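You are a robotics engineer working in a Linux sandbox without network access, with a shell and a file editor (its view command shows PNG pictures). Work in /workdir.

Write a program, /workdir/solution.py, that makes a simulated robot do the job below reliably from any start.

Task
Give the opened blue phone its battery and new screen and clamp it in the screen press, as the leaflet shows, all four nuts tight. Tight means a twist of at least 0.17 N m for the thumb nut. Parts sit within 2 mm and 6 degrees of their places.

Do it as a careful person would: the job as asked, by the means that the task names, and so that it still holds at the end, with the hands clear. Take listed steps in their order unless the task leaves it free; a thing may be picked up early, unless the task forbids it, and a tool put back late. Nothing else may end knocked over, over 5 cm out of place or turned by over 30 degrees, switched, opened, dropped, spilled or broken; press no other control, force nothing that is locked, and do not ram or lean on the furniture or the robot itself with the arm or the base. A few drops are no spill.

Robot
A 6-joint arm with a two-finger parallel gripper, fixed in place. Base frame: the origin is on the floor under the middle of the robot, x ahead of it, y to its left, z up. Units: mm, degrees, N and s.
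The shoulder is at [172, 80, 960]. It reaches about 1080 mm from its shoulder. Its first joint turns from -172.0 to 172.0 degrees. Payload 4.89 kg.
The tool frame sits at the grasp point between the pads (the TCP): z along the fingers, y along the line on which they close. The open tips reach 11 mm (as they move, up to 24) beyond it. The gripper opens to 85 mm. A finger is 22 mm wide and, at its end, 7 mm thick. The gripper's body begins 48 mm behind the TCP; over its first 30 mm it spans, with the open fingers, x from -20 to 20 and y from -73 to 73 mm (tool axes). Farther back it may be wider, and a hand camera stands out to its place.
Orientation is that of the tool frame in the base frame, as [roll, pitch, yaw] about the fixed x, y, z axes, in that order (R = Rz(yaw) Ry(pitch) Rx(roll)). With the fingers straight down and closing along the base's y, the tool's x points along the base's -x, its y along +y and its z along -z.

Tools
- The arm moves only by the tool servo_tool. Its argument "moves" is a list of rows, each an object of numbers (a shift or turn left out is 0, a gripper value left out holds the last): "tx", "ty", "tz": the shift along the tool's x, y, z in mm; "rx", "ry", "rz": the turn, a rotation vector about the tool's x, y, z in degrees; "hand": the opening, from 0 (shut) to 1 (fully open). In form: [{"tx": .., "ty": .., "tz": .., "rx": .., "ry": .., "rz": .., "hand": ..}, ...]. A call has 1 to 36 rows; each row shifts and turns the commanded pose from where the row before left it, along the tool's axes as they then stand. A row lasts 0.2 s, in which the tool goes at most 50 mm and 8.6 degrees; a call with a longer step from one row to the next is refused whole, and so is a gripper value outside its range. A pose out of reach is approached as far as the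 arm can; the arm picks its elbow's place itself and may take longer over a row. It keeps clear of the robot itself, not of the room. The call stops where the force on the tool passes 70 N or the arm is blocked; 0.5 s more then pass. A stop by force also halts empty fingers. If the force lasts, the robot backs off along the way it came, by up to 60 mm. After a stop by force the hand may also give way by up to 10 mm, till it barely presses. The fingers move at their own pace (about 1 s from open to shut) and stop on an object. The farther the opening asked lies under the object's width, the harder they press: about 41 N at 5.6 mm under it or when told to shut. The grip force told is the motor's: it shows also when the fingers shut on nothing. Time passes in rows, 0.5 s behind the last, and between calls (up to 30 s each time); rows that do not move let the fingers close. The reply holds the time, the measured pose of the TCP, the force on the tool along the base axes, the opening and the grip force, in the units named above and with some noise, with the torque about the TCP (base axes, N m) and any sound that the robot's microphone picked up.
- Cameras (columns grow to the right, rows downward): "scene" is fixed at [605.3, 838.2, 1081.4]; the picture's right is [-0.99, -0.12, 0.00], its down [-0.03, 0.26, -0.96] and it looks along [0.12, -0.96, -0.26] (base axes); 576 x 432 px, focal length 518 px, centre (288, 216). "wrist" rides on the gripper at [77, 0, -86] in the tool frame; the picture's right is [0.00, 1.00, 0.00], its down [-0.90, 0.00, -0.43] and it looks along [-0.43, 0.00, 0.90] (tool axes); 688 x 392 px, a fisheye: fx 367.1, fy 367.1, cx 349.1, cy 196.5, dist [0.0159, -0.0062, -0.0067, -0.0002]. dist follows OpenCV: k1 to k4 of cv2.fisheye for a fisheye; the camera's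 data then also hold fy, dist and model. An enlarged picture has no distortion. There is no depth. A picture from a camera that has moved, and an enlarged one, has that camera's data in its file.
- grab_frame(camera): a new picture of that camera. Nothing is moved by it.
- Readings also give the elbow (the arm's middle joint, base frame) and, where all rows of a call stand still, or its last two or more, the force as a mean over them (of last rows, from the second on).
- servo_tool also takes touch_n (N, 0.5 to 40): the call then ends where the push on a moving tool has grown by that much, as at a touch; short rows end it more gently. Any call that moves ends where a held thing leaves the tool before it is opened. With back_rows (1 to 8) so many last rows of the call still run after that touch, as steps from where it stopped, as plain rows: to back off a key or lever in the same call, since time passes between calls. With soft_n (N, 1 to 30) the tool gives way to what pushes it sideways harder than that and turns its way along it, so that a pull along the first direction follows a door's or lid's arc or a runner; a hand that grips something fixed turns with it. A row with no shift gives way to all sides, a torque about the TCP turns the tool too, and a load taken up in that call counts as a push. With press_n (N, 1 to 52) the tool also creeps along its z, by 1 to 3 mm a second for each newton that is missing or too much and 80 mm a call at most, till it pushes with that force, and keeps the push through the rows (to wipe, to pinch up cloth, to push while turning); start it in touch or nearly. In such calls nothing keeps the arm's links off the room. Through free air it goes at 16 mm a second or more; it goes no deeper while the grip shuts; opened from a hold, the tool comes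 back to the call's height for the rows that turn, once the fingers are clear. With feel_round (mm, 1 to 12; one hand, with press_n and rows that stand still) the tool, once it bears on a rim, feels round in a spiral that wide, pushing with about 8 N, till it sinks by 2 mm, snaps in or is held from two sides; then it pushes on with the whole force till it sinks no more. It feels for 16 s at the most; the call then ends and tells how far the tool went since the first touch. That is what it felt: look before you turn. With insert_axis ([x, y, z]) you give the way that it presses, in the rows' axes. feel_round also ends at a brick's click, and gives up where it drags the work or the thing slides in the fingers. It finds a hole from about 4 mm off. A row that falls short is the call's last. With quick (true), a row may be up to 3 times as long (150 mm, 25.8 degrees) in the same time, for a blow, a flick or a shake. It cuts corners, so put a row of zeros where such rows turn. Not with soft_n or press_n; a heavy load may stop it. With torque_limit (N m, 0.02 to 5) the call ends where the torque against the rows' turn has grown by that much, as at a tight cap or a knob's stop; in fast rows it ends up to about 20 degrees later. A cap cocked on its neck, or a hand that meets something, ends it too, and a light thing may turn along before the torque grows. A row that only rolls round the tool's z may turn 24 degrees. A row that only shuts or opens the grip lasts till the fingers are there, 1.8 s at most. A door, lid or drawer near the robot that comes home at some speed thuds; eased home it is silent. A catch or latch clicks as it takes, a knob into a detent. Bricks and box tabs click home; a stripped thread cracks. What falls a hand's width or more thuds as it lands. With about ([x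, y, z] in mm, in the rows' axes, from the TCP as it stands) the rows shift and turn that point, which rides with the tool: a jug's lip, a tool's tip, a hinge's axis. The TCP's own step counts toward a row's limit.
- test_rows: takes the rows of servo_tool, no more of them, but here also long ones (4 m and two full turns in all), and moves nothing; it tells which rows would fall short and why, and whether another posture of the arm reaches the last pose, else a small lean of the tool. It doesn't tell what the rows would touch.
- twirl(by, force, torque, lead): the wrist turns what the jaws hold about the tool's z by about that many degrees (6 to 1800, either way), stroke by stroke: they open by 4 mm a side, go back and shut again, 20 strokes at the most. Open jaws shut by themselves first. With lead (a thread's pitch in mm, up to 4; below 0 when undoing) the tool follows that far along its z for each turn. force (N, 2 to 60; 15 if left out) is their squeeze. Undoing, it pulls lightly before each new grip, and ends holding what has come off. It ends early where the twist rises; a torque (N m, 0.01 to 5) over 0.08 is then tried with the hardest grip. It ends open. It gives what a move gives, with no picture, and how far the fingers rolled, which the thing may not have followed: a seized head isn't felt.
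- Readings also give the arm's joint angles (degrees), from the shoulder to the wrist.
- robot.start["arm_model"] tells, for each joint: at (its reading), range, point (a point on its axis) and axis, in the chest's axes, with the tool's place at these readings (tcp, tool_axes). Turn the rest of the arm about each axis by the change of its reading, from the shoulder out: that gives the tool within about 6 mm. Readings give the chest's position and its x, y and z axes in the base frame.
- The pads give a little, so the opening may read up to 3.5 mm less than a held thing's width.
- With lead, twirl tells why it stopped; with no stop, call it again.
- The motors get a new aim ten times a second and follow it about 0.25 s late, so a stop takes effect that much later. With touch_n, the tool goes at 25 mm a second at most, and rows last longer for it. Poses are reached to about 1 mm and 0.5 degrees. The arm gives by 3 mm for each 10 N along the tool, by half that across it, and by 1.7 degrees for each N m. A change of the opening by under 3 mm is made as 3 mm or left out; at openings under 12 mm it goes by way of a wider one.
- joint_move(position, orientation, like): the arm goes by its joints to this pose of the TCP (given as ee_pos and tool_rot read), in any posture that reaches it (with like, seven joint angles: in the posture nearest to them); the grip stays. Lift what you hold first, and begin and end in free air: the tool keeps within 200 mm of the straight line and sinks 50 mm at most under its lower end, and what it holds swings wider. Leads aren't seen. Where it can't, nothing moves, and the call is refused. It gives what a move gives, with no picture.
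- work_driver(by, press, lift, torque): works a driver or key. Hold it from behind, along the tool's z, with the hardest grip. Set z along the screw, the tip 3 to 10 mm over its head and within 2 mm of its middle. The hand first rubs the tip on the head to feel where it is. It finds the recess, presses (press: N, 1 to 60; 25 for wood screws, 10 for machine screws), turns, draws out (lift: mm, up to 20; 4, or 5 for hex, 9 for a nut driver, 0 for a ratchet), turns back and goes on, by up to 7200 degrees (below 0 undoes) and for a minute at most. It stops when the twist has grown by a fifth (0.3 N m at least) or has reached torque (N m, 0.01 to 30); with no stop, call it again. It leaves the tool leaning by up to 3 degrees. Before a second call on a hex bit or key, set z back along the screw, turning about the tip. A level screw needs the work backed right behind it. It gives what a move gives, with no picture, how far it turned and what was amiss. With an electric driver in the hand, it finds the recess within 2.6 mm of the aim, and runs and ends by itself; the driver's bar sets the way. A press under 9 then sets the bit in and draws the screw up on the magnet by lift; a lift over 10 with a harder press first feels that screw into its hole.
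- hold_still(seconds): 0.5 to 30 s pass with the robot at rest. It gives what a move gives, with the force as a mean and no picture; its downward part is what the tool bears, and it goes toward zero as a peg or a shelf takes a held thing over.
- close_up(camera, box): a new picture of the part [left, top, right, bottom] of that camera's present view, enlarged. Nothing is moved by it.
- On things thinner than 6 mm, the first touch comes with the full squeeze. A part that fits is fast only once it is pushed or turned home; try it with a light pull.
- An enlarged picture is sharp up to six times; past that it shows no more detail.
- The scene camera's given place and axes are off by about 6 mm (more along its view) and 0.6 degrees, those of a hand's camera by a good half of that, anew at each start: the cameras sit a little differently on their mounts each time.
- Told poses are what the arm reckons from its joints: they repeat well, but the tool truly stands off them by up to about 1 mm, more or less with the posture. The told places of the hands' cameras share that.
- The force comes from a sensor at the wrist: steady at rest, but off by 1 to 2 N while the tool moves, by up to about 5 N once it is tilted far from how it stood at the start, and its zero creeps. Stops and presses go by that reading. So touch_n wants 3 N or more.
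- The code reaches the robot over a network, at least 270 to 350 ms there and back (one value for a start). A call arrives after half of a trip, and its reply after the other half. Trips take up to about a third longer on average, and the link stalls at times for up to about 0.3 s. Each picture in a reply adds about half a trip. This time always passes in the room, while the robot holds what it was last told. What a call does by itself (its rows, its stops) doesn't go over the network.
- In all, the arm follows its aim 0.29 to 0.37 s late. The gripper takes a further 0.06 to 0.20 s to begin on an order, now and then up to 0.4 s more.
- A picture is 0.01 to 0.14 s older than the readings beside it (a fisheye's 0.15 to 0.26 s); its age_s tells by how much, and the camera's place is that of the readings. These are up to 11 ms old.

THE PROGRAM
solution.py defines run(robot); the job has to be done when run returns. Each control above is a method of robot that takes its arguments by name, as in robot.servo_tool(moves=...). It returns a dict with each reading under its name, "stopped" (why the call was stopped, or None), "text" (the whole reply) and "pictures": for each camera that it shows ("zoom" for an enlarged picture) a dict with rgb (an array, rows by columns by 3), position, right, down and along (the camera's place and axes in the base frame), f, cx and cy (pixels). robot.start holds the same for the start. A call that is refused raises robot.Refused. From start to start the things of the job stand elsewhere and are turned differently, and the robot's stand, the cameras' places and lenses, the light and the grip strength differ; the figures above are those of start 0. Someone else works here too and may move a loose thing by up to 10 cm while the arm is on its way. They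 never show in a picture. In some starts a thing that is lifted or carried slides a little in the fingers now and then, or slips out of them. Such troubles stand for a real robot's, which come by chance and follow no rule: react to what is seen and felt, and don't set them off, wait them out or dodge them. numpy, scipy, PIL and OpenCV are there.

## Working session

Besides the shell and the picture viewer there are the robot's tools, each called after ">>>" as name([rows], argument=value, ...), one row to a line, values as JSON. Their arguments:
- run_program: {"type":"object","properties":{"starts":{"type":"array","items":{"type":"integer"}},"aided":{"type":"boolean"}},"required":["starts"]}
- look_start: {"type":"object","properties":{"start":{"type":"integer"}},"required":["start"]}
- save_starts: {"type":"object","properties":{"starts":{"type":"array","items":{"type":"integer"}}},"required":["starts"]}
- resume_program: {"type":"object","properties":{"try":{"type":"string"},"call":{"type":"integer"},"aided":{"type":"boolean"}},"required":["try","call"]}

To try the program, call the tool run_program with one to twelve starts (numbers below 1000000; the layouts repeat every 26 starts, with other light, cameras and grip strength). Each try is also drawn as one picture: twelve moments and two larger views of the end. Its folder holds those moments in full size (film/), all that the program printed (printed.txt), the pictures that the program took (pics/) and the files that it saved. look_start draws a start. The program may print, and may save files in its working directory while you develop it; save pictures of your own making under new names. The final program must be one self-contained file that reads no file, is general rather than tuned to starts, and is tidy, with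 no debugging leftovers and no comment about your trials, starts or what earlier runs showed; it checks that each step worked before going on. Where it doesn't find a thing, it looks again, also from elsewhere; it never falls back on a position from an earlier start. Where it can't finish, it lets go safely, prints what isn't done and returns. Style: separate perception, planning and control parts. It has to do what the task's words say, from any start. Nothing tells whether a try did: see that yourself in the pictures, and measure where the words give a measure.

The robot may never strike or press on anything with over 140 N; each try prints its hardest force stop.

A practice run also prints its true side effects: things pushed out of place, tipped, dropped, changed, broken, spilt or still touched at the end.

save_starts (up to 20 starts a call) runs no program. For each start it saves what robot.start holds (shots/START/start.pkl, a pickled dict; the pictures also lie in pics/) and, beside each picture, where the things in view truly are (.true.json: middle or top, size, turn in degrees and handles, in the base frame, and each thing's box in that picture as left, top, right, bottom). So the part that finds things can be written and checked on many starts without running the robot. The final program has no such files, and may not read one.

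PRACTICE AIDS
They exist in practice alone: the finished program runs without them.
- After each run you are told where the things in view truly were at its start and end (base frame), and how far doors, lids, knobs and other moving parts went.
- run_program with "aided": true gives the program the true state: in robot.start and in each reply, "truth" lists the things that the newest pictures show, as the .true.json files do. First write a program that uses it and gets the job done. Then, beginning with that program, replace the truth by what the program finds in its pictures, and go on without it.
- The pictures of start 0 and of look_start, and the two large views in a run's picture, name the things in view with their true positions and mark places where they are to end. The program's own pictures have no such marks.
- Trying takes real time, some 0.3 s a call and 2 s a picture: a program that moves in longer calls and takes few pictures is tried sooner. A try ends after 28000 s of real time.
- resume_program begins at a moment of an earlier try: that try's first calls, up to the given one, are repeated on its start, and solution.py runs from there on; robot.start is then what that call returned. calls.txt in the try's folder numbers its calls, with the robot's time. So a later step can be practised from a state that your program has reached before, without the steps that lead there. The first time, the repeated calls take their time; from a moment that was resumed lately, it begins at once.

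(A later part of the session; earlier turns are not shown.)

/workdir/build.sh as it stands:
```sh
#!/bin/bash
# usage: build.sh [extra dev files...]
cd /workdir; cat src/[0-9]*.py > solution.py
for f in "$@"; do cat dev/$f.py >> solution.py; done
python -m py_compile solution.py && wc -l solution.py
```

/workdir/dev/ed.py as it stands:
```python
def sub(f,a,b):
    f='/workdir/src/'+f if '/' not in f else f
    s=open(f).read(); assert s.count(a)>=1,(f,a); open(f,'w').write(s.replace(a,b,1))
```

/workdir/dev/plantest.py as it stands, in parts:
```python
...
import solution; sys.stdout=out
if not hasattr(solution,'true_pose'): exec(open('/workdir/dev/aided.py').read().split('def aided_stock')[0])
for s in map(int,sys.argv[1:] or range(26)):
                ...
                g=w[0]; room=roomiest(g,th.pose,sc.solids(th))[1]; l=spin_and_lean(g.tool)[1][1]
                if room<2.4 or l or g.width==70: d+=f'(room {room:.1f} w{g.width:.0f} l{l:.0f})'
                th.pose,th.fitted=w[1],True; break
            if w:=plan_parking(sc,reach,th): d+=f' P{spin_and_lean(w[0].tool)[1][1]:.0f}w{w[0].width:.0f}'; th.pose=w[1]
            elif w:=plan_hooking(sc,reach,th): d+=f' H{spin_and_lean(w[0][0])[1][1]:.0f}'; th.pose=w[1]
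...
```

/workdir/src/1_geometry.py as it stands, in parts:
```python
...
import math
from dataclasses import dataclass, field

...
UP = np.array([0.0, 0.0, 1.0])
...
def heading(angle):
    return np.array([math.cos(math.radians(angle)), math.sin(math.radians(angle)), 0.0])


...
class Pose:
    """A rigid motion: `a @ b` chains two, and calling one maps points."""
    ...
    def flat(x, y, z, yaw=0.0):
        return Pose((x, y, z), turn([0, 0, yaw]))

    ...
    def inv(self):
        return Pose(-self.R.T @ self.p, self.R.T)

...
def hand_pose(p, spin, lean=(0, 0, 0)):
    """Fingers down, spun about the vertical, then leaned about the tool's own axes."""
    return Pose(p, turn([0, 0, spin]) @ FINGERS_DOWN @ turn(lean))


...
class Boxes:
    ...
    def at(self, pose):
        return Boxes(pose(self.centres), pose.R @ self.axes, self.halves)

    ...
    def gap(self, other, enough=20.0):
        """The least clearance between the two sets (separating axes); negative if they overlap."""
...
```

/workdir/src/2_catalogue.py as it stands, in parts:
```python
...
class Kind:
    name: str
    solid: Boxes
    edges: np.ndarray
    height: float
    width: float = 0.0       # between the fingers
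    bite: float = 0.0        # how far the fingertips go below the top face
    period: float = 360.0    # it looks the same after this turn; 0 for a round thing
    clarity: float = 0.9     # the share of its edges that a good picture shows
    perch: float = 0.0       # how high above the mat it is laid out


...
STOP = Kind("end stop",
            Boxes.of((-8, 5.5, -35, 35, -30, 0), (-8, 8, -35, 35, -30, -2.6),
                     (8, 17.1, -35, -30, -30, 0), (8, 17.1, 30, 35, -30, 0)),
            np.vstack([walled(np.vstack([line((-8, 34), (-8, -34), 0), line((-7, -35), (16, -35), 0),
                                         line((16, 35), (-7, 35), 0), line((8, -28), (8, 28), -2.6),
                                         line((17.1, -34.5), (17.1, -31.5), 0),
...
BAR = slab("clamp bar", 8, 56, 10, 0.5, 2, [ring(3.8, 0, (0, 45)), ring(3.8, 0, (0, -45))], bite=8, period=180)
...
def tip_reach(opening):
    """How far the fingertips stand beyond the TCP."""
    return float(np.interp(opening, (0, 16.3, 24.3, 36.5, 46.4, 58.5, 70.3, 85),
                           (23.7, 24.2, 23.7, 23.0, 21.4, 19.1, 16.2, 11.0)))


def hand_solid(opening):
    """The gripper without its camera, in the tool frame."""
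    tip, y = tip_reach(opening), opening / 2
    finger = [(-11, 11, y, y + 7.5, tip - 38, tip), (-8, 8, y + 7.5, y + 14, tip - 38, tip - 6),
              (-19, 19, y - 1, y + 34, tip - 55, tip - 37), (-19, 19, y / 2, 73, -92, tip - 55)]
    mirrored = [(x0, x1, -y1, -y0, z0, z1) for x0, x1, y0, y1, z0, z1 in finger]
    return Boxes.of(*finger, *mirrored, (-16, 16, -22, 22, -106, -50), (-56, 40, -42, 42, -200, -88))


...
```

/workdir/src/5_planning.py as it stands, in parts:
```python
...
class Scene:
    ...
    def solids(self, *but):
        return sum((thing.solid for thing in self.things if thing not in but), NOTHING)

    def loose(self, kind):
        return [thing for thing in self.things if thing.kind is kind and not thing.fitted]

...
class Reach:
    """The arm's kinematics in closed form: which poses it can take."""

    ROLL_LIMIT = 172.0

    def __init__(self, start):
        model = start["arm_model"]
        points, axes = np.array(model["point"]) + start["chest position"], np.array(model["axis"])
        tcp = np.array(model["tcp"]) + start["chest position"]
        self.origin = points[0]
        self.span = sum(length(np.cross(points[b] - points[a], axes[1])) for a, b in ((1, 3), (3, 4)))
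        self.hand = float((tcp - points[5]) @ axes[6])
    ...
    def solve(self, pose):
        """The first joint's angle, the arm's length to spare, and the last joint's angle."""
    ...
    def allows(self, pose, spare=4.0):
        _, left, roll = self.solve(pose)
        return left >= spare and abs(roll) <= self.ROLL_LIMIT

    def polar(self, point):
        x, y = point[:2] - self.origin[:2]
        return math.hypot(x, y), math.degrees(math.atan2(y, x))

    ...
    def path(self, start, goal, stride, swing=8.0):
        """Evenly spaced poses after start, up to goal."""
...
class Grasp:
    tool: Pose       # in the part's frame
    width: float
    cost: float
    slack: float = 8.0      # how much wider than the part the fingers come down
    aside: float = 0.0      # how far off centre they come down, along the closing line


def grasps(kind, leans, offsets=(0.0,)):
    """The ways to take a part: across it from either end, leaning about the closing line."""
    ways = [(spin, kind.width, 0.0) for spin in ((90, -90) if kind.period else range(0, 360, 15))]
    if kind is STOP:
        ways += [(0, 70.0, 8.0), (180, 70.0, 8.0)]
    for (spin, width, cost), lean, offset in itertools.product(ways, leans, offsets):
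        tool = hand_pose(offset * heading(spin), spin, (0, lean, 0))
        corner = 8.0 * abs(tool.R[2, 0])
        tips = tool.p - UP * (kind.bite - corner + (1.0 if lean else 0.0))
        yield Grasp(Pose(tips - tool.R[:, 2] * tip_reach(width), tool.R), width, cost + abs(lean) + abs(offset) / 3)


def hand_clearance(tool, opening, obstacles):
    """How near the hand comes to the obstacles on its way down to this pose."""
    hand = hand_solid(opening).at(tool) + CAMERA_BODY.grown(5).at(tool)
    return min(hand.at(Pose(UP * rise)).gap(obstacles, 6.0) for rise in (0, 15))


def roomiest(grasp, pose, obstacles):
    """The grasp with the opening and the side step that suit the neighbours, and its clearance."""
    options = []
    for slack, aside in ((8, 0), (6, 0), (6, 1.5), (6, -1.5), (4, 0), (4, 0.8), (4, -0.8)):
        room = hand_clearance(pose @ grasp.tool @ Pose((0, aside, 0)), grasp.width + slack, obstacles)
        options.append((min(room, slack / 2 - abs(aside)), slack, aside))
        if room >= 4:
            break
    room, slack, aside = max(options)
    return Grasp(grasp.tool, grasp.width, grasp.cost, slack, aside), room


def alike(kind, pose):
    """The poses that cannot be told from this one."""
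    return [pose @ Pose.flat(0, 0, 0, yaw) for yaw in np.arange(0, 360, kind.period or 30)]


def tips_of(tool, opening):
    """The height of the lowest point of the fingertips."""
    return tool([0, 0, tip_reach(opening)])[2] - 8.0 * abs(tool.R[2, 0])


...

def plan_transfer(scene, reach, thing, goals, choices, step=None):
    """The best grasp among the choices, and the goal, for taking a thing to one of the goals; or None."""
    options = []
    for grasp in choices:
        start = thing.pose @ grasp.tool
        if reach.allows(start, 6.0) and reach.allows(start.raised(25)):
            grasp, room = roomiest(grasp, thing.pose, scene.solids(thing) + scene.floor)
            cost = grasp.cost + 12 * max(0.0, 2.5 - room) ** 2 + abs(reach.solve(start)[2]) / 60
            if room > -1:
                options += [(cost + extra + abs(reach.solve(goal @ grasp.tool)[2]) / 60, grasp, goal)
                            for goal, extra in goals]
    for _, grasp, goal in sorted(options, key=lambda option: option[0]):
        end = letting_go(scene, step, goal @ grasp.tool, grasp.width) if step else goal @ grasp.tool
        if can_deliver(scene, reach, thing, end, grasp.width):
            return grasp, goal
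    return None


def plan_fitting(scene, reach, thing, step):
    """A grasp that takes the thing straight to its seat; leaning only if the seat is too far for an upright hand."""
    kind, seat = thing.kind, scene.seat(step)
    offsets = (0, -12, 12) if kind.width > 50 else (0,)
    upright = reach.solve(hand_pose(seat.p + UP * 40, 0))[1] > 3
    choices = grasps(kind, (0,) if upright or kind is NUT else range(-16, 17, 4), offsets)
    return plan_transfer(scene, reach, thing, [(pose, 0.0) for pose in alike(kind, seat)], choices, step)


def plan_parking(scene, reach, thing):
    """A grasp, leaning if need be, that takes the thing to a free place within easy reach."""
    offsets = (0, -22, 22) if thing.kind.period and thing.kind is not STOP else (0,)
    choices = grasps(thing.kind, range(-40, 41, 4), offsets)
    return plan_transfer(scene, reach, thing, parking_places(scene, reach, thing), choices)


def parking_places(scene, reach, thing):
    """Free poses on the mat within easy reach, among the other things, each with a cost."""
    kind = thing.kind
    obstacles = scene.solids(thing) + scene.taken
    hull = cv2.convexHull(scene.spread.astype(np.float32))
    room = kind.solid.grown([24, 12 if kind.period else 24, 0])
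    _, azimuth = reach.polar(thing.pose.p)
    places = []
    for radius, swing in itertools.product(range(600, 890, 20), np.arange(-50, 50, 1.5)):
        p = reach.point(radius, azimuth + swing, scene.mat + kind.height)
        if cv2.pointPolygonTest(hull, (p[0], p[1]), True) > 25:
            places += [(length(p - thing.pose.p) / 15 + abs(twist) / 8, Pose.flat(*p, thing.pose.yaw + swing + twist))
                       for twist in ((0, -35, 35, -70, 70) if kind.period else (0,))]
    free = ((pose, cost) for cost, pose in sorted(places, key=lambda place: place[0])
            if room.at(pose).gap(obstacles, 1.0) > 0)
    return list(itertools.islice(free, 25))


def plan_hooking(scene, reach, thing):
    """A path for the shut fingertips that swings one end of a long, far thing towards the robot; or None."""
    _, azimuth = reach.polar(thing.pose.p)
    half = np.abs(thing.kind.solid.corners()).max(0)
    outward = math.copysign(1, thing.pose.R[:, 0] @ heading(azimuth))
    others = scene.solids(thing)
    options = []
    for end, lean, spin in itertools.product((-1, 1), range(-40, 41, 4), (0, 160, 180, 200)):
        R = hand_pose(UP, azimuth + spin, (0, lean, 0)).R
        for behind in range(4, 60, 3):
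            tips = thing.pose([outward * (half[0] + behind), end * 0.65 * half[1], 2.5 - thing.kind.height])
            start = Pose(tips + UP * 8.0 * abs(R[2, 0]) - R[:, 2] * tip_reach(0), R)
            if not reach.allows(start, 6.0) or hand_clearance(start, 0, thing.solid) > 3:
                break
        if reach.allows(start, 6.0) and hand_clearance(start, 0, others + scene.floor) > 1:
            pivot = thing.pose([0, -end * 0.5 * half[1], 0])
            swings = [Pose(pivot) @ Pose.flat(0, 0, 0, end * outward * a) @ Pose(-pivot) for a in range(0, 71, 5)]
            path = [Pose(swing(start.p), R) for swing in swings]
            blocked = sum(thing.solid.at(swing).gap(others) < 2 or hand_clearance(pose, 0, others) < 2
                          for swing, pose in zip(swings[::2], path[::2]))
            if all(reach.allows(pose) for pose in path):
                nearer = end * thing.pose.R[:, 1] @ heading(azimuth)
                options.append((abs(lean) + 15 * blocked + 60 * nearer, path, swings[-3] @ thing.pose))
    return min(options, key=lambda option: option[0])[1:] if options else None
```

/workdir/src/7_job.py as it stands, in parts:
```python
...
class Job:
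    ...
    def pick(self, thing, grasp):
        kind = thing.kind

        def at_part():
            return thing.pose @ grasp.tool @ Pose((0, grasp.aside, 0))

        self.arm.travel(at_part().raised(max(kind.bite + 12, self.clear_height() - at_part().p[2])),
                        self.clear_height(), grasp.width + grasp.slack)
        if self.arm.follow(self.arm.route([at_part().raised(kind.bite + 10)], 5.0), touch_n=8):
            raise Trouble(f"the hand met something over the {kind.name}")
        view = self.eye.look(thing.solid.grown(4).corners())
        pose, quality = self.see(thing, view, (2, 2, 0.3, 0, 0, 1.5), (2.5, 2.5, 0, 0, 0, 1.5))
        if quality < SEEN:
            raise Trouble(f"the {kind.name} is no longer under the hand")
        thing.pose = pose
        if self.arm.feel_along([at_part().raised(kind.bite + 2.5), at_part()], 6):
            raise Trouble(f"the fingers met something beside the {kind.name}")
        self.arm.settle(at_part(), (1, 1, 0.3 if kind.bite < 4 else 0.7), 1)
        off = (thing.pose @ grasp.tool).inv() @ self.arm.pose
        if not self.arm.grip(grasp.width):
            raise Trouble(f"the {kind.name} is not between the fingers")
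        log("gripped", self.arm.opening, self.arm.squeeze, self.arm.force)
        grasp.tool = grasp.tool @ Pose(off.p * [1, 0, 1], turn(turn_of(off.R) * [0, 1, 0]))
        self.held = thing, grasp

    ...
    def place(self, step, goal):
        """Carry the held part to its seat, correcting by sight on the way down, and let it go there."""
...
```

```bash
cd /workdir; python - <<'E'
import sys; sys.path.insert(0,'/workdir/dev')
from ed import sub
sub('5_planning.py',"ROLL_LIMIT = 172.0","ROLL_LIMIT = 169.0")
sub('2_catalogue.py',"(-8, 8, y + 7.5, y + 14, tip - 38, tip - 6),","(-8, 8, y + 7.5, y + 12, tip - 38, tip - 6.5),\n              (-8, 8, y + 12, y + 14.5, tip - 38, tip - 10),")
s=open('src/5_planning.py').read()
i=s.index('def grasps'); j=s.index('def hand_clearance')
s=s[:i]+'''def grasps(kind, leans, offsets=(0.0,)):
    """The ways to take a part: from either end, leaning about the closing line, deep or by its top edges."""
    ways = [(spin, kind.width, kind.bite, 0.0) for spin in ((90, -90) if kind.period else range(0, 360, 15))]
    if kind is STOP:
        ways += [(spin, 70.0, kind.bite, 8.0) for spin in (0, 180)]
    elif kind.height == 8:
        ways += [(spin, kind.width, 3.0, 25.0) for spin in (90, -90)]
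    for (spin, width, bite, cost), lean, offset in itertools.product(ways, leans, offsets):
        tool = hand_pose(offset * heading(spin), spin, (0, lean, 0))
        depth = tips_of(tool, width) + bite + (0.5 if lean else 0.0)
        cost += abs(lean) + abs(offset) / 3 + 1.5 * max(0, -lean - 12)     # a backward lean lowers the camera
        yield Grasp(Pose(tool.p - tool.R[:, 2] * tip_reach(width) * [1, 1, 0] - UP * depth, tool.R), width, bite, cost)


'''+s[j:]
s=s.replace("""    width: float
    cost: float
""","""    width: float
    bite: float
    cost: float
""").replace("return Grasp(grasp.tool, grasp.width, grasp.cost, slack, aside), room","return replace(grasp, slack=slack, aside=aside), room")
s=s.replace('''def plan_parking(scene, reach, thing):''','def plan_parking(scene, reach, thing, step):')
s=s.replace('''    return plan_transfer(scene, reach, thing, parking_places(scene, reach, thing), choices)''','''    places = (place for place in parking_places(scene, reach, thing)
              if plan_fitting(scene.having(thing, place[0]), reach, scene.moved, step))
    return plan_transfer(scene, reach, thing, list(itertools.islice(places, 12)), choices)''')
s=s.replace('''    places = (place for place in parking_places(scene, reach, thing)
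              if plan_fitting(scene.having(thing, place[0]), reach, scene.moved, step))
''','''    places = (place for place in itertools.islice(parking_places(scene, reach, thing), 150)
              if plan_fitting(scene, reach, thing, step, place[0]))
''')
s=s.replace('''def plan_fitting(scene, reach, thing, step):''','def plan_fitting(scene, reach, thing, step, origin=None):')
s=s.replace("return plan_transfer(scene, reach, thing, [(pose, 0.0) for pose in alike(kind, seat)], choices, step)","goals = [(pose, 0.0) for pose in alike(kind, seat)]\n    return plan_transfer(scene, reach, thing, origin or thing.pose, goals, choices, step)")
s=s.replace("plan_transfer(scene, reach, thing, list(","plan_transfer(scene, reach, thing, thing.pose, list(")
s=s.replace("def plan_transfer(scene, reach, thing, goals,","def plan_transfer(scene, reach, thing, origin, goals,").replace("start = thing.pose @ grasp.tool","start = origin @ grasp.tool").replace("roomiest(grasp, thing.pose,","roomiest(grasp, origin,")
s=s.replace('''    free = ((pose, cost) for cost, pose in sorted(places, key=lambda place: place[0])
            if room.at(pose).gap(obstacles, 1.0) > 0)
    return list(itertools.islice(free, 25))''','''    return ((pose, cost) for cost, pose in sorted(places, key=lambda place: place[0])
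            if room.at(pose).gap(obstacles, 1.0) > 0)''')
s=s.replace("range(-40, 41, 4), (0, 160, 180, 200))","range(-16, 41, 4), (0, 165, 195))")
s=s.replace("""        for behind in range(4, 60, 3):""","""        for behind in range(4, 40, 2):""").replace("if not reach.allows(start, 6.0) or hand_clearance(start, 0, thing.solid) > 3:","if hand_clearance(start, 0, thing.solid) > 2:")
open('src/5_planning.py','w').write(s)
sub('1_geometry.py',"from dataclasses import dataclass, field","from dataclasses import dataclass, replace")
s=open('src/7_job.py').read().replace("plan_parking(scene, reach, thing)","plan_parking(scene, reach, thing, step)").replace("kind.bite + 1","grasp.bite + 1").replace("kind.bite + 2.5","grasp.bite + 2.5").replace("kind.bite < 4","grasp.bite < 4")
open('src/7_job.py','w').write(s)
s=open('dev/plantest.py').read().replace("plan_parking(sc,reach,th)","plan_parking(sc,reach,th,step)").replace("if room<2.4 or l or g.width==70: d+=f'(room {room:.1f} w{g.width:.0f} l{l:.0f})'","if room<2.4 or l or g.width==70 or g.bite!=step.kind.bite: d+=f'(room {room:.1f} w{g.width:.0f} l{l:.0f} b{g.bite})'")
open('dev/plantest.py','w').write(s)
E
./build.sh debug aided; python dev/plantest.py
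```

```text
1262 solution.py
0 0s pad(room 1.5 w58 l0 b6)
1 0s pad(room 2.1 w58 l0 b6)
2 0s stop P-32w70 | bar P0w16
3 0s 
4 0s batt P0w36
5 0s bar P-12w16
6 2s bar H-16 P-8w16 | bar NONE | nut P-4w24
7 0s 
8 1s bar H20 P-8w16
9 2s stop P-12w16 | plat P0w58 | nut P-4w24
10 1s stop P-8w70 | nut P-4w24
11 3s stop P36w70 | pad P-4w58 | plat P0w58 | nut P-4w24 | nut P20w24
12 3s phon P-4w58 | plat P-8w58 | nut P-12w24 | nut P-16w24
13 3s phon P0w58 | batt P0w36 | scre P0w54 | plat P-12w58 | nut P-4w24 | nut P-12w24
14 2s bar NONE | nut P-4w24 | nut P-12w24
15 2s stop P-8w70 | pad(room -0.8 w58 l0 b6) | plat P-8w58 | nut P-12w24 | nut P20w24
16 1s bar P20w16 | nut P-4w24
17 0s pad(room 0.0 w58 l0 b6)
18 2s stop(room 4.0 w70 l0 b16) | stop P36w16 | plat P-8w58 | nut P-12w24 | nut P16w24
19 0s stop P20w16
20 1s nut P-8w24
21 2s stop P20w16 | nut P-12w24 | nut P-12w24
22 2s stop P-4w16 | stop P24w70 | pad P0w58 | plat P-8w58 | bar P-4w16
23 1s stop P-8w16 | nut P24w24
24 1s stop P-8w16 | pad P0w58 | bar P-4w16
25 0s bar P16w16
```

```bash
cd /workdir; python - <<'E'
import sys; sys.path.insert(0,'/workdir/dev')
from ed import sub
sub('5_planning.py',"ROLL_LIMIT = 169.0","ROLL_LIMIT = 172.5")
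sub('5_planning.py',"""    aside: float = 0.0      # how far off centre they come down, along the closing line
""",'''    aside: float = 0.0      # how far off centre they come down, along the closing line
    skew: float = 0.0       # how far off square they come down; shutting turns the part square

    def arrival(self, pose):
        """The hand's pose before it shuts on a part at this pose."""
        return pose @ Pose.flat(0, 0, 0, self.skew) @ self.tool @ Pose((0, self.aside, 0))

    @property
    def opening(self):
        return self.width + self.slack + 0.45 * abs(self.skew)
''')
s=open('src/5_planning.py').read()
i=s.index('def roomiest'); j=s.index('def alike')
s=s[:i]+'''def roomiest(grasp, pose, obstacles):
    """The grasp with the opening and the side step that suit the neighbours, and its clearance."""
    options = []
    for slack, aside in ((8, 0), (6, 0), (6, 1.5), (6, -1.5), (4, 0), (4, 0.8), (4, -0.8)):
        trial = replace(grasp, slack=slack, aside=aside)
        room = hand_clearance(trial.arrival(pose), trial.opening, obstacles)
        options.append((trial, min(room, slack / 2 - abs(aside))))
        if room >= 4:
            break
    return max(options, key=lambda option: option[1])


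'''+s[j:]
s=s.replace("""        start = origin @ grasp.tool
""","""        roll = reach.solve(origin @ grasp.tool)[2]
        grasp = replace(grasp, skew=math.copysign(max(0.0, abs(roll) - reach.ROLL_LIMIT + 1), roll))
        start = grasp.arrival(origin)
""").replace("abs(reach.solve(start)[2]) / 60","abs(roll) / 60 + abs(grasp.skew)")
open('src/5_planning.py','w').write(s)
sub('7_job.py',"return thing.pose @ grasp.tool @ Pose((0, grasp.aside, 0))","return grasp.arrival(thing.pose)")
sub('7_job.py',"grasp.width + grasp.slack)","grasp.opening)")
sub('7_job.py',"off = (thing.pose @ grasp.tool).inv() @ self.arm.pose","off = at_part().inv() @ self.arm.pose")
E
./build.sh debug aided; python dev/plantest.py 2 4 6 11 13 14 17 18 19; cat > /tmp/t.py <<'E'
import sys; sys.argv=['x','14']; exec(open('/workdir/dev/plantest.py').read())
th=sc.loose(BAR)[0]; print(th.pose, reach.polar(th.pose.p)); az=reach.polar(th.pose.p)[1]
for spin in (165,195):
  for lean in (32,36,40,44):
    R=hand_pose(UP,az+spin,(0,lean,0)).R; o=math.copysign(1,th.pose.R[:,0]@heading(az))
    for end in(-1,1):
      for behind in range(4,40,2):
        tips=th.pose([o*(8+behind),end*36,-7.5]); start=Pose(tips+UP*8*abs(R[2,0])-R[:,2]*23.7,R)
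        if hand_clearance(start,0,th.solid)>2: break
      print(spin,lean,end,behind,np.round(reach.solve(start),1),hand_clearance(start,0,sc.solids(th)),hand_clearance(start,0,sc.floor))
E
python /tmp/t.py
```

```text
1273 solution.py
2 1s stop P32w70 | bar P0w16
4 0s 
6 2s bar H-16 P-8w16 | bar NONE | nut P-4w24
11 3s stop P36w70 | pad P-4w58 | plat P0w58 | nut P-4w24 | nut P20w24
13 2s plat P-12w58 | nut P-4w24 | nut P-12w24
14 2s bar NONE | nut P-4w24 | nut P-12w24
17 0s pad(room 0.9 w58 l0 b6)
18 2s stop(room 4.0 w70 l0 b16) | stop P36w16 | plat P-8w58 | nut P-12w24 | nut P16w24
19 0s stop P20w16
14 2s bar NONE | nut P-4w24 | nut P-12w24
<1031.00 -390.00 752.00 r 0.0 0.0 yaw -5.00> (1046.5243523205754, -21.88579201667317)
165 32 -1 20 [ -29.4  -37.1 -173.6] 6.0 4.910242207295432
165 32 1 20 [ -25.3  -19.  -170.1] 6.0 4.910242207295432
165 36 -1 22 [ -29.2  -28.8 -173.8] 6.0 4.736644243117861
165 36 1 22 [ -25.1  -11.1 -170.4] 6.0 4.736644243117861
165 40 -1 22 [ -29.1  -20.1 -174. ] 6.0 4.571637170935777
165 40 1 22 [ -24.9   -2.7 -170.7] 6.0 4.571637170935777
165 44 -1 22 [ -29.   -13.  -174.3] 6.0 4.4160248886185975
165 44 1 22 [ -24.7    4.1 -171.2] 6.0 4.4160248886185975
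195 32 -1 18 [-33.8 -34.7 156.7] 6.0 4.910242207295432
195 32 1 18 [-29.9 -12.2 160.2] 6.0 4.910242207295432
195 36 -1 20 [-34.2 -26.  157.3] 6.0 4.736644243117861
195 36 1 20 [-30.2  -3.4 160.8] 6.0 4.736644243117861
195 40 -1 20 [-34.6 -17.  158.1] 6.0 4.571637170935777
195 40 1 20 [-30.6   5.7 161.4] 6.0 4.571637170935777
195 44 -1 22 [-35.  -11.5 159. ] 6.0 4.4160248886185975
195 44 1 22 [-30.9  11.3 162.2] 6.0 4.4160248886185975
```

```bash
cd /workdir && ls && wc -l src/*.py dev/*.py && cat build.sh && cat src/1_geometry.py src/2_catalogue.py
```

```text
__pycache__
build.sh
dev
pics
runs
shots
solution.py
src
start0
  147 src/1_geometry.py
  154 src/2_catalogue.py
  174 src/3_perception.py
  274 src/5_planning.py
  137 src/6_control.py
  314 src/7_job.py
   29 dev/aided.py
  157 dev/arm.py
   59 dev/base.py
    3 dev/const0.py
   44 dev/debug.py
    3 dev/ed.py
   48 dev/geo.py
   24 dev/layouts.py
   40 dev/meas.py
   26 dev/plantest.py
   11 dev/show.py
   12 dev/tile.py
  134 dev/vis.py
   32 dev/x_nut.py
   19 dev/x_nut2.py
 1841 total
#!/bin/bash
# usage: build.sh [extra dev files...]
cd /workdir; cat src/[0-9]*.py > solution.py
for f in "$@"; do cat dev/$f.py >> solution.py; done
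python -m py_compile solution.py && wc -l solution.py
"""Give the opened phone its battery and screen and clamp it in the screen press.

Sections: geometry, catalogue (the shapes of the parts and of the hand), perception,
planning, control, and the job itself.  Units are mm, degrees and N.
"""
import itertools
import math
from dataclasses import dataclass, replace

import cv2
import numpy as np
from scipy.ndimage import maximum_filter1d
from scipy.spatial.transform import Rotation

# ======================================================================================
# Geometry
# ======================================================================================

UP = np.array([0.0, 0.0, 1.0])
FINGERS_DOWN = np.diag([-1.0, 1.0, -1.0])


def turn(rotvec):
    return Rotation.from_rotvec(np.radians(rotvec)).as_matrix()


def turn_of(matrix):
    return np.degrees(Rotation.from_matrix(matrix).as_rotvec())


def wrap(angle, period=360.0):
    return (angle + period / 2) % period - period / 2


def heading(angle):
    return np.array([math.cos(math.radians(angle)), math.sin(math.radians(angle)), 0.0])


def length(vector):
    return float(np.linalg.norm(vector))


class Pose:
    """A rigid motion: `a @ b` chains two, and calling one maps points."""

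    def __init__(self, p=(0, 0, 0), R=None):
        self.p = np.array(p, float)
        self.R = np.eye(3) if R is None else np.array(R, float)

    @staticmethod
    def flat(x, y, z, yaw=0.0):
        return Pose((x, y, z), turn([0, 0, yaw]))

    def __matmul__(self, other):
        return Pose(self.p + self.R @ other.p, self.R @ other.R)

    def __call__(self, points):
        return np.asarray(points, float) @ self.R.T + self.p

    def inv(self):
        return Pose(-self.R.T @ self.p, self.R.T)

    def moved(self, shift):
        return Pose(self.p + shift, self.R)

    def raised(self, rise):
        return self.moved(UP * rise)

    def nudged(self, step):
        """The pose after a shift step[:3] and a turn step[3:] in its own axes."""
        return self @ Pose(step[:3], turn(step[3:6]))

    @property
    def yaw(self):
        return math.degrees(math.atan2(self.R[1, 0], self.R[0, 0]))

    @property
    def tilt(self):
        return math.degrees(math.acos(min(1.0, abs(self.R[2, 2]))))


def hand_pose(p, spin, lean=(0, 0, 0)):
    """Fingers down, spun about the vertical, then leaned about the tool's own axes."""
    return Pose(p, turn([0, 0, spin]) @ FINGERS_DOWN @ turn(lean))


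def spin_and_lean(pose):
    """The inverse of hand_pose."""
    down = pose.R.T @ -UP
    axis = np.cross(down, UP)
    lean = axis * math.degrees(math.atan2(length(axis), down[2])) / max(length(axis), 1e-12)
    return Pose(R=pose.R @ turn(-lean) @ FINGERS_DOWN).yaw, lean


class Boxes:
    """A set of oriented boxes that stands for solid things."""

    def __init__(self, centres, axes, halves):
        self.centres, self.axes, self.halves = centres, axes, halves

    @staticmethod
    def of(*spans):
        """Each span is (x from, x to, y from, y to, z from, z to)."""
        s = np.array(spans, float).reshape(-1, 3, 2)
        return Boxes(s.mean(2), np.tile(np.eye(3), (len(s), 1, 1)), np.ptp(s, axis=2) / 2)

    def __add__(self, other):
        return Boxes(np.r_[self.centres, other.centres], np.r_[self.axes, other.axes],
                     np.r_[self.halves, other.halves])

    def at(self, pose):
        return Boxes(pose(self.centres), pose.R @ self.axes, self.halves)

    def grown(self, margin):
        return Boxes(self.centres, self.axes, self.halves + margin)

    def corners(self):
        signs = np.array(list(itertools.product((-1, 1), repeat=3)))
        offsets = np.einsum("nij,nkj->nki", self.axes, self.halves[:, None] * signs)
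        return (self.centres[:, None] + offsets).reshape(-1, 3)

    def gap(self, other, enough=20.0):
        """The least clearance between the two sets (separating axes); negative if they overlap."""
        apart = other.centres[None] - self.centres[:, None]
        radii = [np.linalg.norm(boxes.halves, axis=1) for boxes in (self, other)]
        i, j = np.nonzero(np.linalg.norm(apart, axis=2) < radii[0][:, None] + radii[1] + enough)
        if not len(i):
            return enough
        a, b = self.axes[i].transpose(0, 2, 1), other.axes[j].transpose(0, 2, 1)
        axes = np.concatenate([a, b, np.cross(a[:, :, None], b[:, None]).reshape(-1, 9, 3)], 1)
        size = np.linalg.norm(axes, axis=2)
        gaps = (np.abs(axes @ apart[i, j][..., None]) - np.abs(axes @ self.axes[i]) @ self.halves[i][..., None]
                - np.abs(axes @ other.axes[j]) @ other.halves[j][..., None])[..., 0]
        return min(enough, float(np.where(size > 1e-3, gaps / (size + 1e-12), -np.inf).max(1).min()))

    def hide(self, points, eye):
        """Which of the points have a box between them and the eye."""
        rays = eye - points
        start = np.einsum("pnj,nji->pni", points[:, None] - self.centres, self.axes)
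        slope = np.einsum("pj,nji->pni", rays, self.axes) + 1e-12
        near, far = (-self.halves - start) / slope, (self.halves - start) / slope
        enter = np.maximum(np.minimum(near, far).max(2), 1.0 / np.linalg.norm(rays, axis=1)[:, None])
        return (enter < np.minimum(np.maximum(near, far).min(2), 1.0)).any(1)


NOTHING = Boxes.of()


# ======================================================================================
# Catalogue.  A part's frame lies in its top face; y runs along it, away from the port end.
# ======================================================================================

# An edge is a row of samples: x, y, z, direction (3), half length, role.
CREST, MARK = 0, 1


def line(a, b, z, role=MARK):
    a, b = np.array([*a, z], float), np.array([*b, z], float)
    return segment(a, b, role)


def segment(a, b, role=MARK):
    a, b = np.array(a, float), np.array(b, float)
    n = max(2, int(length(b - a) / 2))
    points = a + (b - a) * (np.arange(n)[:, None] + 0.5) / n
    return np.c_[points, np.tile([*(b - a) / length(b - a), length(b - a) / n / 2, role], (n, 1))]


def rect(x0, x1, y0, y1, z, corner=1.0):
    """The four sides, anticlockwise, without their rounded corners."""
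    k = corner
    return np.vstack([line((x0 + k, y0), (x1 - k, y0), z), line((x1, y0 + k), (x1, y1 - k), z),
                      line((x1 - k, y1), (x0 + k, y1), z), line((x0, y1 - k), (x0, y0 + k), z)])


def ring(radius, z, centre=(0, 0), n=16):
    t = np.arange(n) * 2 * np.pi / n
    return np.c_[centre[0] + radius * np.cos(t), centre[1] + radius * np.sin(t), np.full(n, z),
                 -np.sin(t), np.cos(t), np.tile([0, radius / 12, MARK], (n, 1))]


def walled(outline, depth):
    """The crest and the foot of the wall under an anticlockwise outline."""
    crest, foot = outline.copy(), outline.copy()
    crest[:, 7] = CREST
    foot[:, 2] = -depth
    return np.vstack([crest, foot])


def area(x0, x1, y0, y1, z=0.0, nx=3, ny=3):
    return np.array([(x, y, z) for x in np.linspace(x0, x1, nx) for y in np.linspace(y0, y1, ny)])


@dataclass(eq=False)
class Kind:
    name: str
    solid: Boxes
    edges: np.ndarray
    height: float
    width: float = 0.0       # between the fingers
    bite: float = 0.0        # how far the fingertips go below the top face
    period: float = 360.0    # it looks the same after this turn; 0 for a round thing
    clarity: float = 0.9     # the share of its edges that a good picture shows
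    perch: float = 0.0       # how high above the mat it is laid out


def slab(name, half_x, half_y, height, bevel, corner, marks=(), **rest):
    outline = walled(rect(-half_x, half_x, -half_y, half_y, -bevel, corner), height - bevel)
    return Kind(name, Boxes.of((-half_x, half_x, -half_y, half_y, -height, 0)),
                np.vstack([outline, *marks]), height, 2 * half_x, **rest)


STUDS = [(45, 32), (-45, -32), (-45, 32), (45, -32)]
PINS = [(x, y) for x in (-18, 18) for y in (-69.6, 69.6)]
STUD_TOP, PIN_TOP = 53.0, 12.0

BASE = slab("press base", 62, 92, 14, 0.5, 8,
            [rect(-35.1, 35.1, -90, -80, 0), *(ring(2.1, STUD_TOP, c) for c in STUDS),
             *(ring(2.0, PIN_TOP, c) for c in PINS)])
BASE.solid += Boxes.of(*((x - 2.6, x + 2.6, y - 2.6, y + 2.6, 0, top - 0.5)
                         for posts, top in ((STUDS, STUD_TOP), (PINS, PIN_TOP)) for x, y in posts))

STOP = Kind("end stop",
            Boxes.of((-8, 5.5, -35, 35, -30, 0), (-8, 8, -35, 35, -30, -2.6),
                     (8, 17.1, -35, -30, -30, 0), (8, 17.1, 30, 35, -30, 0)),
            np.vstack([walled(np.vstack([line((-8, 34), (-8, -34), 0), line((-7, -35), (16, -35), 0),
                                         line((16, 35), (-7, 35), 0), line((8, -28), (8, 28), -2.6),
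                                         line((17.1, -34.5), (17.1, -31.5), 0),
                                         line((17.1, 31.5), (17.1, 34.5), 0)]), 30),
                       ring(3.6, 0, (0, 18)), ring(3.6, 0, (0, -18))]),
            height=30, width=16, bite=16)
THICK_PAD = slab("thick pad", 29, 61, 8, 0.5, 6, bite=6, period=180)
TOP_PAD = slab("top pad", 29, 61, 8, 0.5, 6, bite=6, period=180)
PLATE = slab("press plate", 29, 61, 8, 0.7, 6, bite=6, period=180)
PHONE = slab("opened phone", 29, 61, 8, 0.3, 7,
             [rect(-24, 24, 27, 55, -1.45), rect(-20.3, 0, 29.7, 45.3, -1.45),
              rect(-22, 22, -56.7, -47.6, -1.45), ring(4.3, -1.45, (15, 48))], bite=6)
PHONE.solid = Boxes.of((-29, 29, -61, 61, -8, -1.5))
BATTERY = slab("flat battery", 18, 33, 4, 0.2, 3, [rect(-17, 17, 23, 32, 0)], bite=2.8, perch=12)
SCREEN = slab("new screen", 27, 59, 2.5, 0.2, 6,
              [rect(-23.6, 23.6, -42.8, 45, 0), rect(-6.1, 6.1, 50.6, 52.4, 0, 0.5)[[0, 1, 2, 3, 4]]],
              bite=2.0, perch=12)
BAR = slab("clamp bar", 8, 56, 10, 0.5, 2, [ring(3.8, 0, (0, 45)), ring(3.8, 0, (0, -45))], bite=8, period=180)
NUT = Kind("thumb nut",
           sum((Boxes.of((-11.1, 11.1, -4.6, 4.6, -14, 0)).at(Pose.flat(0, 0, 0, a)) for a in (0, 45, 90, 135)), NOTHING),
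           np.vstack([walled(ring(12, -0.3, n=36), 14), ring(4, 0)]), height=14, width=24, bite=10, period=0, clarity=0.75)


@dataclass
class Step:
    """One entry of the leaflet: a part and its seat in the frame of the base, or of the phone."""
    kind: Kind
    seat: Pose
    lead_in: float          # how far above the seat it first meets what guides it
    ledge: float = None     # for a seat in the phone: the height of the face on which the fingertips would land


LEAFLET = [
    Step(STOP, Pose.flat(0, -69.6, 30, 90), PIN_TOP),
    Step(STOP, Pose.flat(0, 69.6, 30, -90), PIN_TOP),
    Step(THICK_PAD, Pose.flat(0, 0, 8), 30),
    Step(PHONE, Pose.flat(0, 0, 16), 22),
    Step(BATTERY, Pose.flat(0, -10, -2), 4.5, ledge=-1.5),
    Step(SCREEN, Pose.flat(0, 0, 1), 15.5, ledge=0.0),
    Step(TOP_PAD, Pose.flat(0, 0, 25), 13),
    Step(PLATE, Pose.flat(0, 0, 33), 5),
    Step(BAR, Pose.flat(0, 32, 43, 90), 20),
    Step(BAR, Pose.flat(0, -32, 43, 90), 20),
    *(Step(NUT, Pose.flat(x, y, 57), 10) for x, y in STUDS),
]
THREAD_PITCH = 1.0
THREAD_START = 6.2      # how far above its seat a nut meets the thread
NUT_TORQUE = 0.25       # N m; with a margin over the 0.17 that is asked

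FULL_OPENING = 85.0
CAMERA_BODY = Boxes.of((60, 101, -15, 15, -122, -84))


def tip_reach(opening):
    """How far the fingertips stand beyond the TCP."""
    return float(np.interp(opening, (0, 16.3, 24.3, 36.5, 46.4, 58.5, 70.3, 85),
                           (23.7, 24.2, 23.7, 23.0, 21.4, 19.1, 16.2, 11.0)))


def hand_solid(opening):
    """The gripper without its camera, in the tool frame."""
    tip, y = tip_reach(opening), opening / 2
    finger = [(-11, 11, y, y + 7.5, tip - 38, tip), (-8, 8, y + 7.5, y + 12, tip - 38, tip - 6.5),
              (-8, 8, y + 12, y + 14.5, tip - 38, tip - 10),
              (-19, 19, y - 1, y + 34, tip - 55, tip - 37), (-19, 19, y / 2, 73, -92, tip - 55)]
    mirrored = [(x0, x1, -y1, -y0, z0, z1) for x0, x1, y0, y1, z0, z1 in finger]
    return Boxes.of(*finger, *mirrored, (-16, 16, -22, 22, -106, -50), (-56, 40, -42, 42, -200, -88))


def finger_edges(opening):
    """The edges of the pads' inner faces, in the tool frame."""
    tip = tip_reach(opening)
    return np.vstack([segment((x0, y, tip - z0), (x1, y, tip - z1))
                      for y in (-opening / 2, opening / 2)
                      for x0, z0, x1, z1 in ((-7, 0, 7, 0), (11, 5, 11, 24), (-11, 5, -11, 24))])
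```

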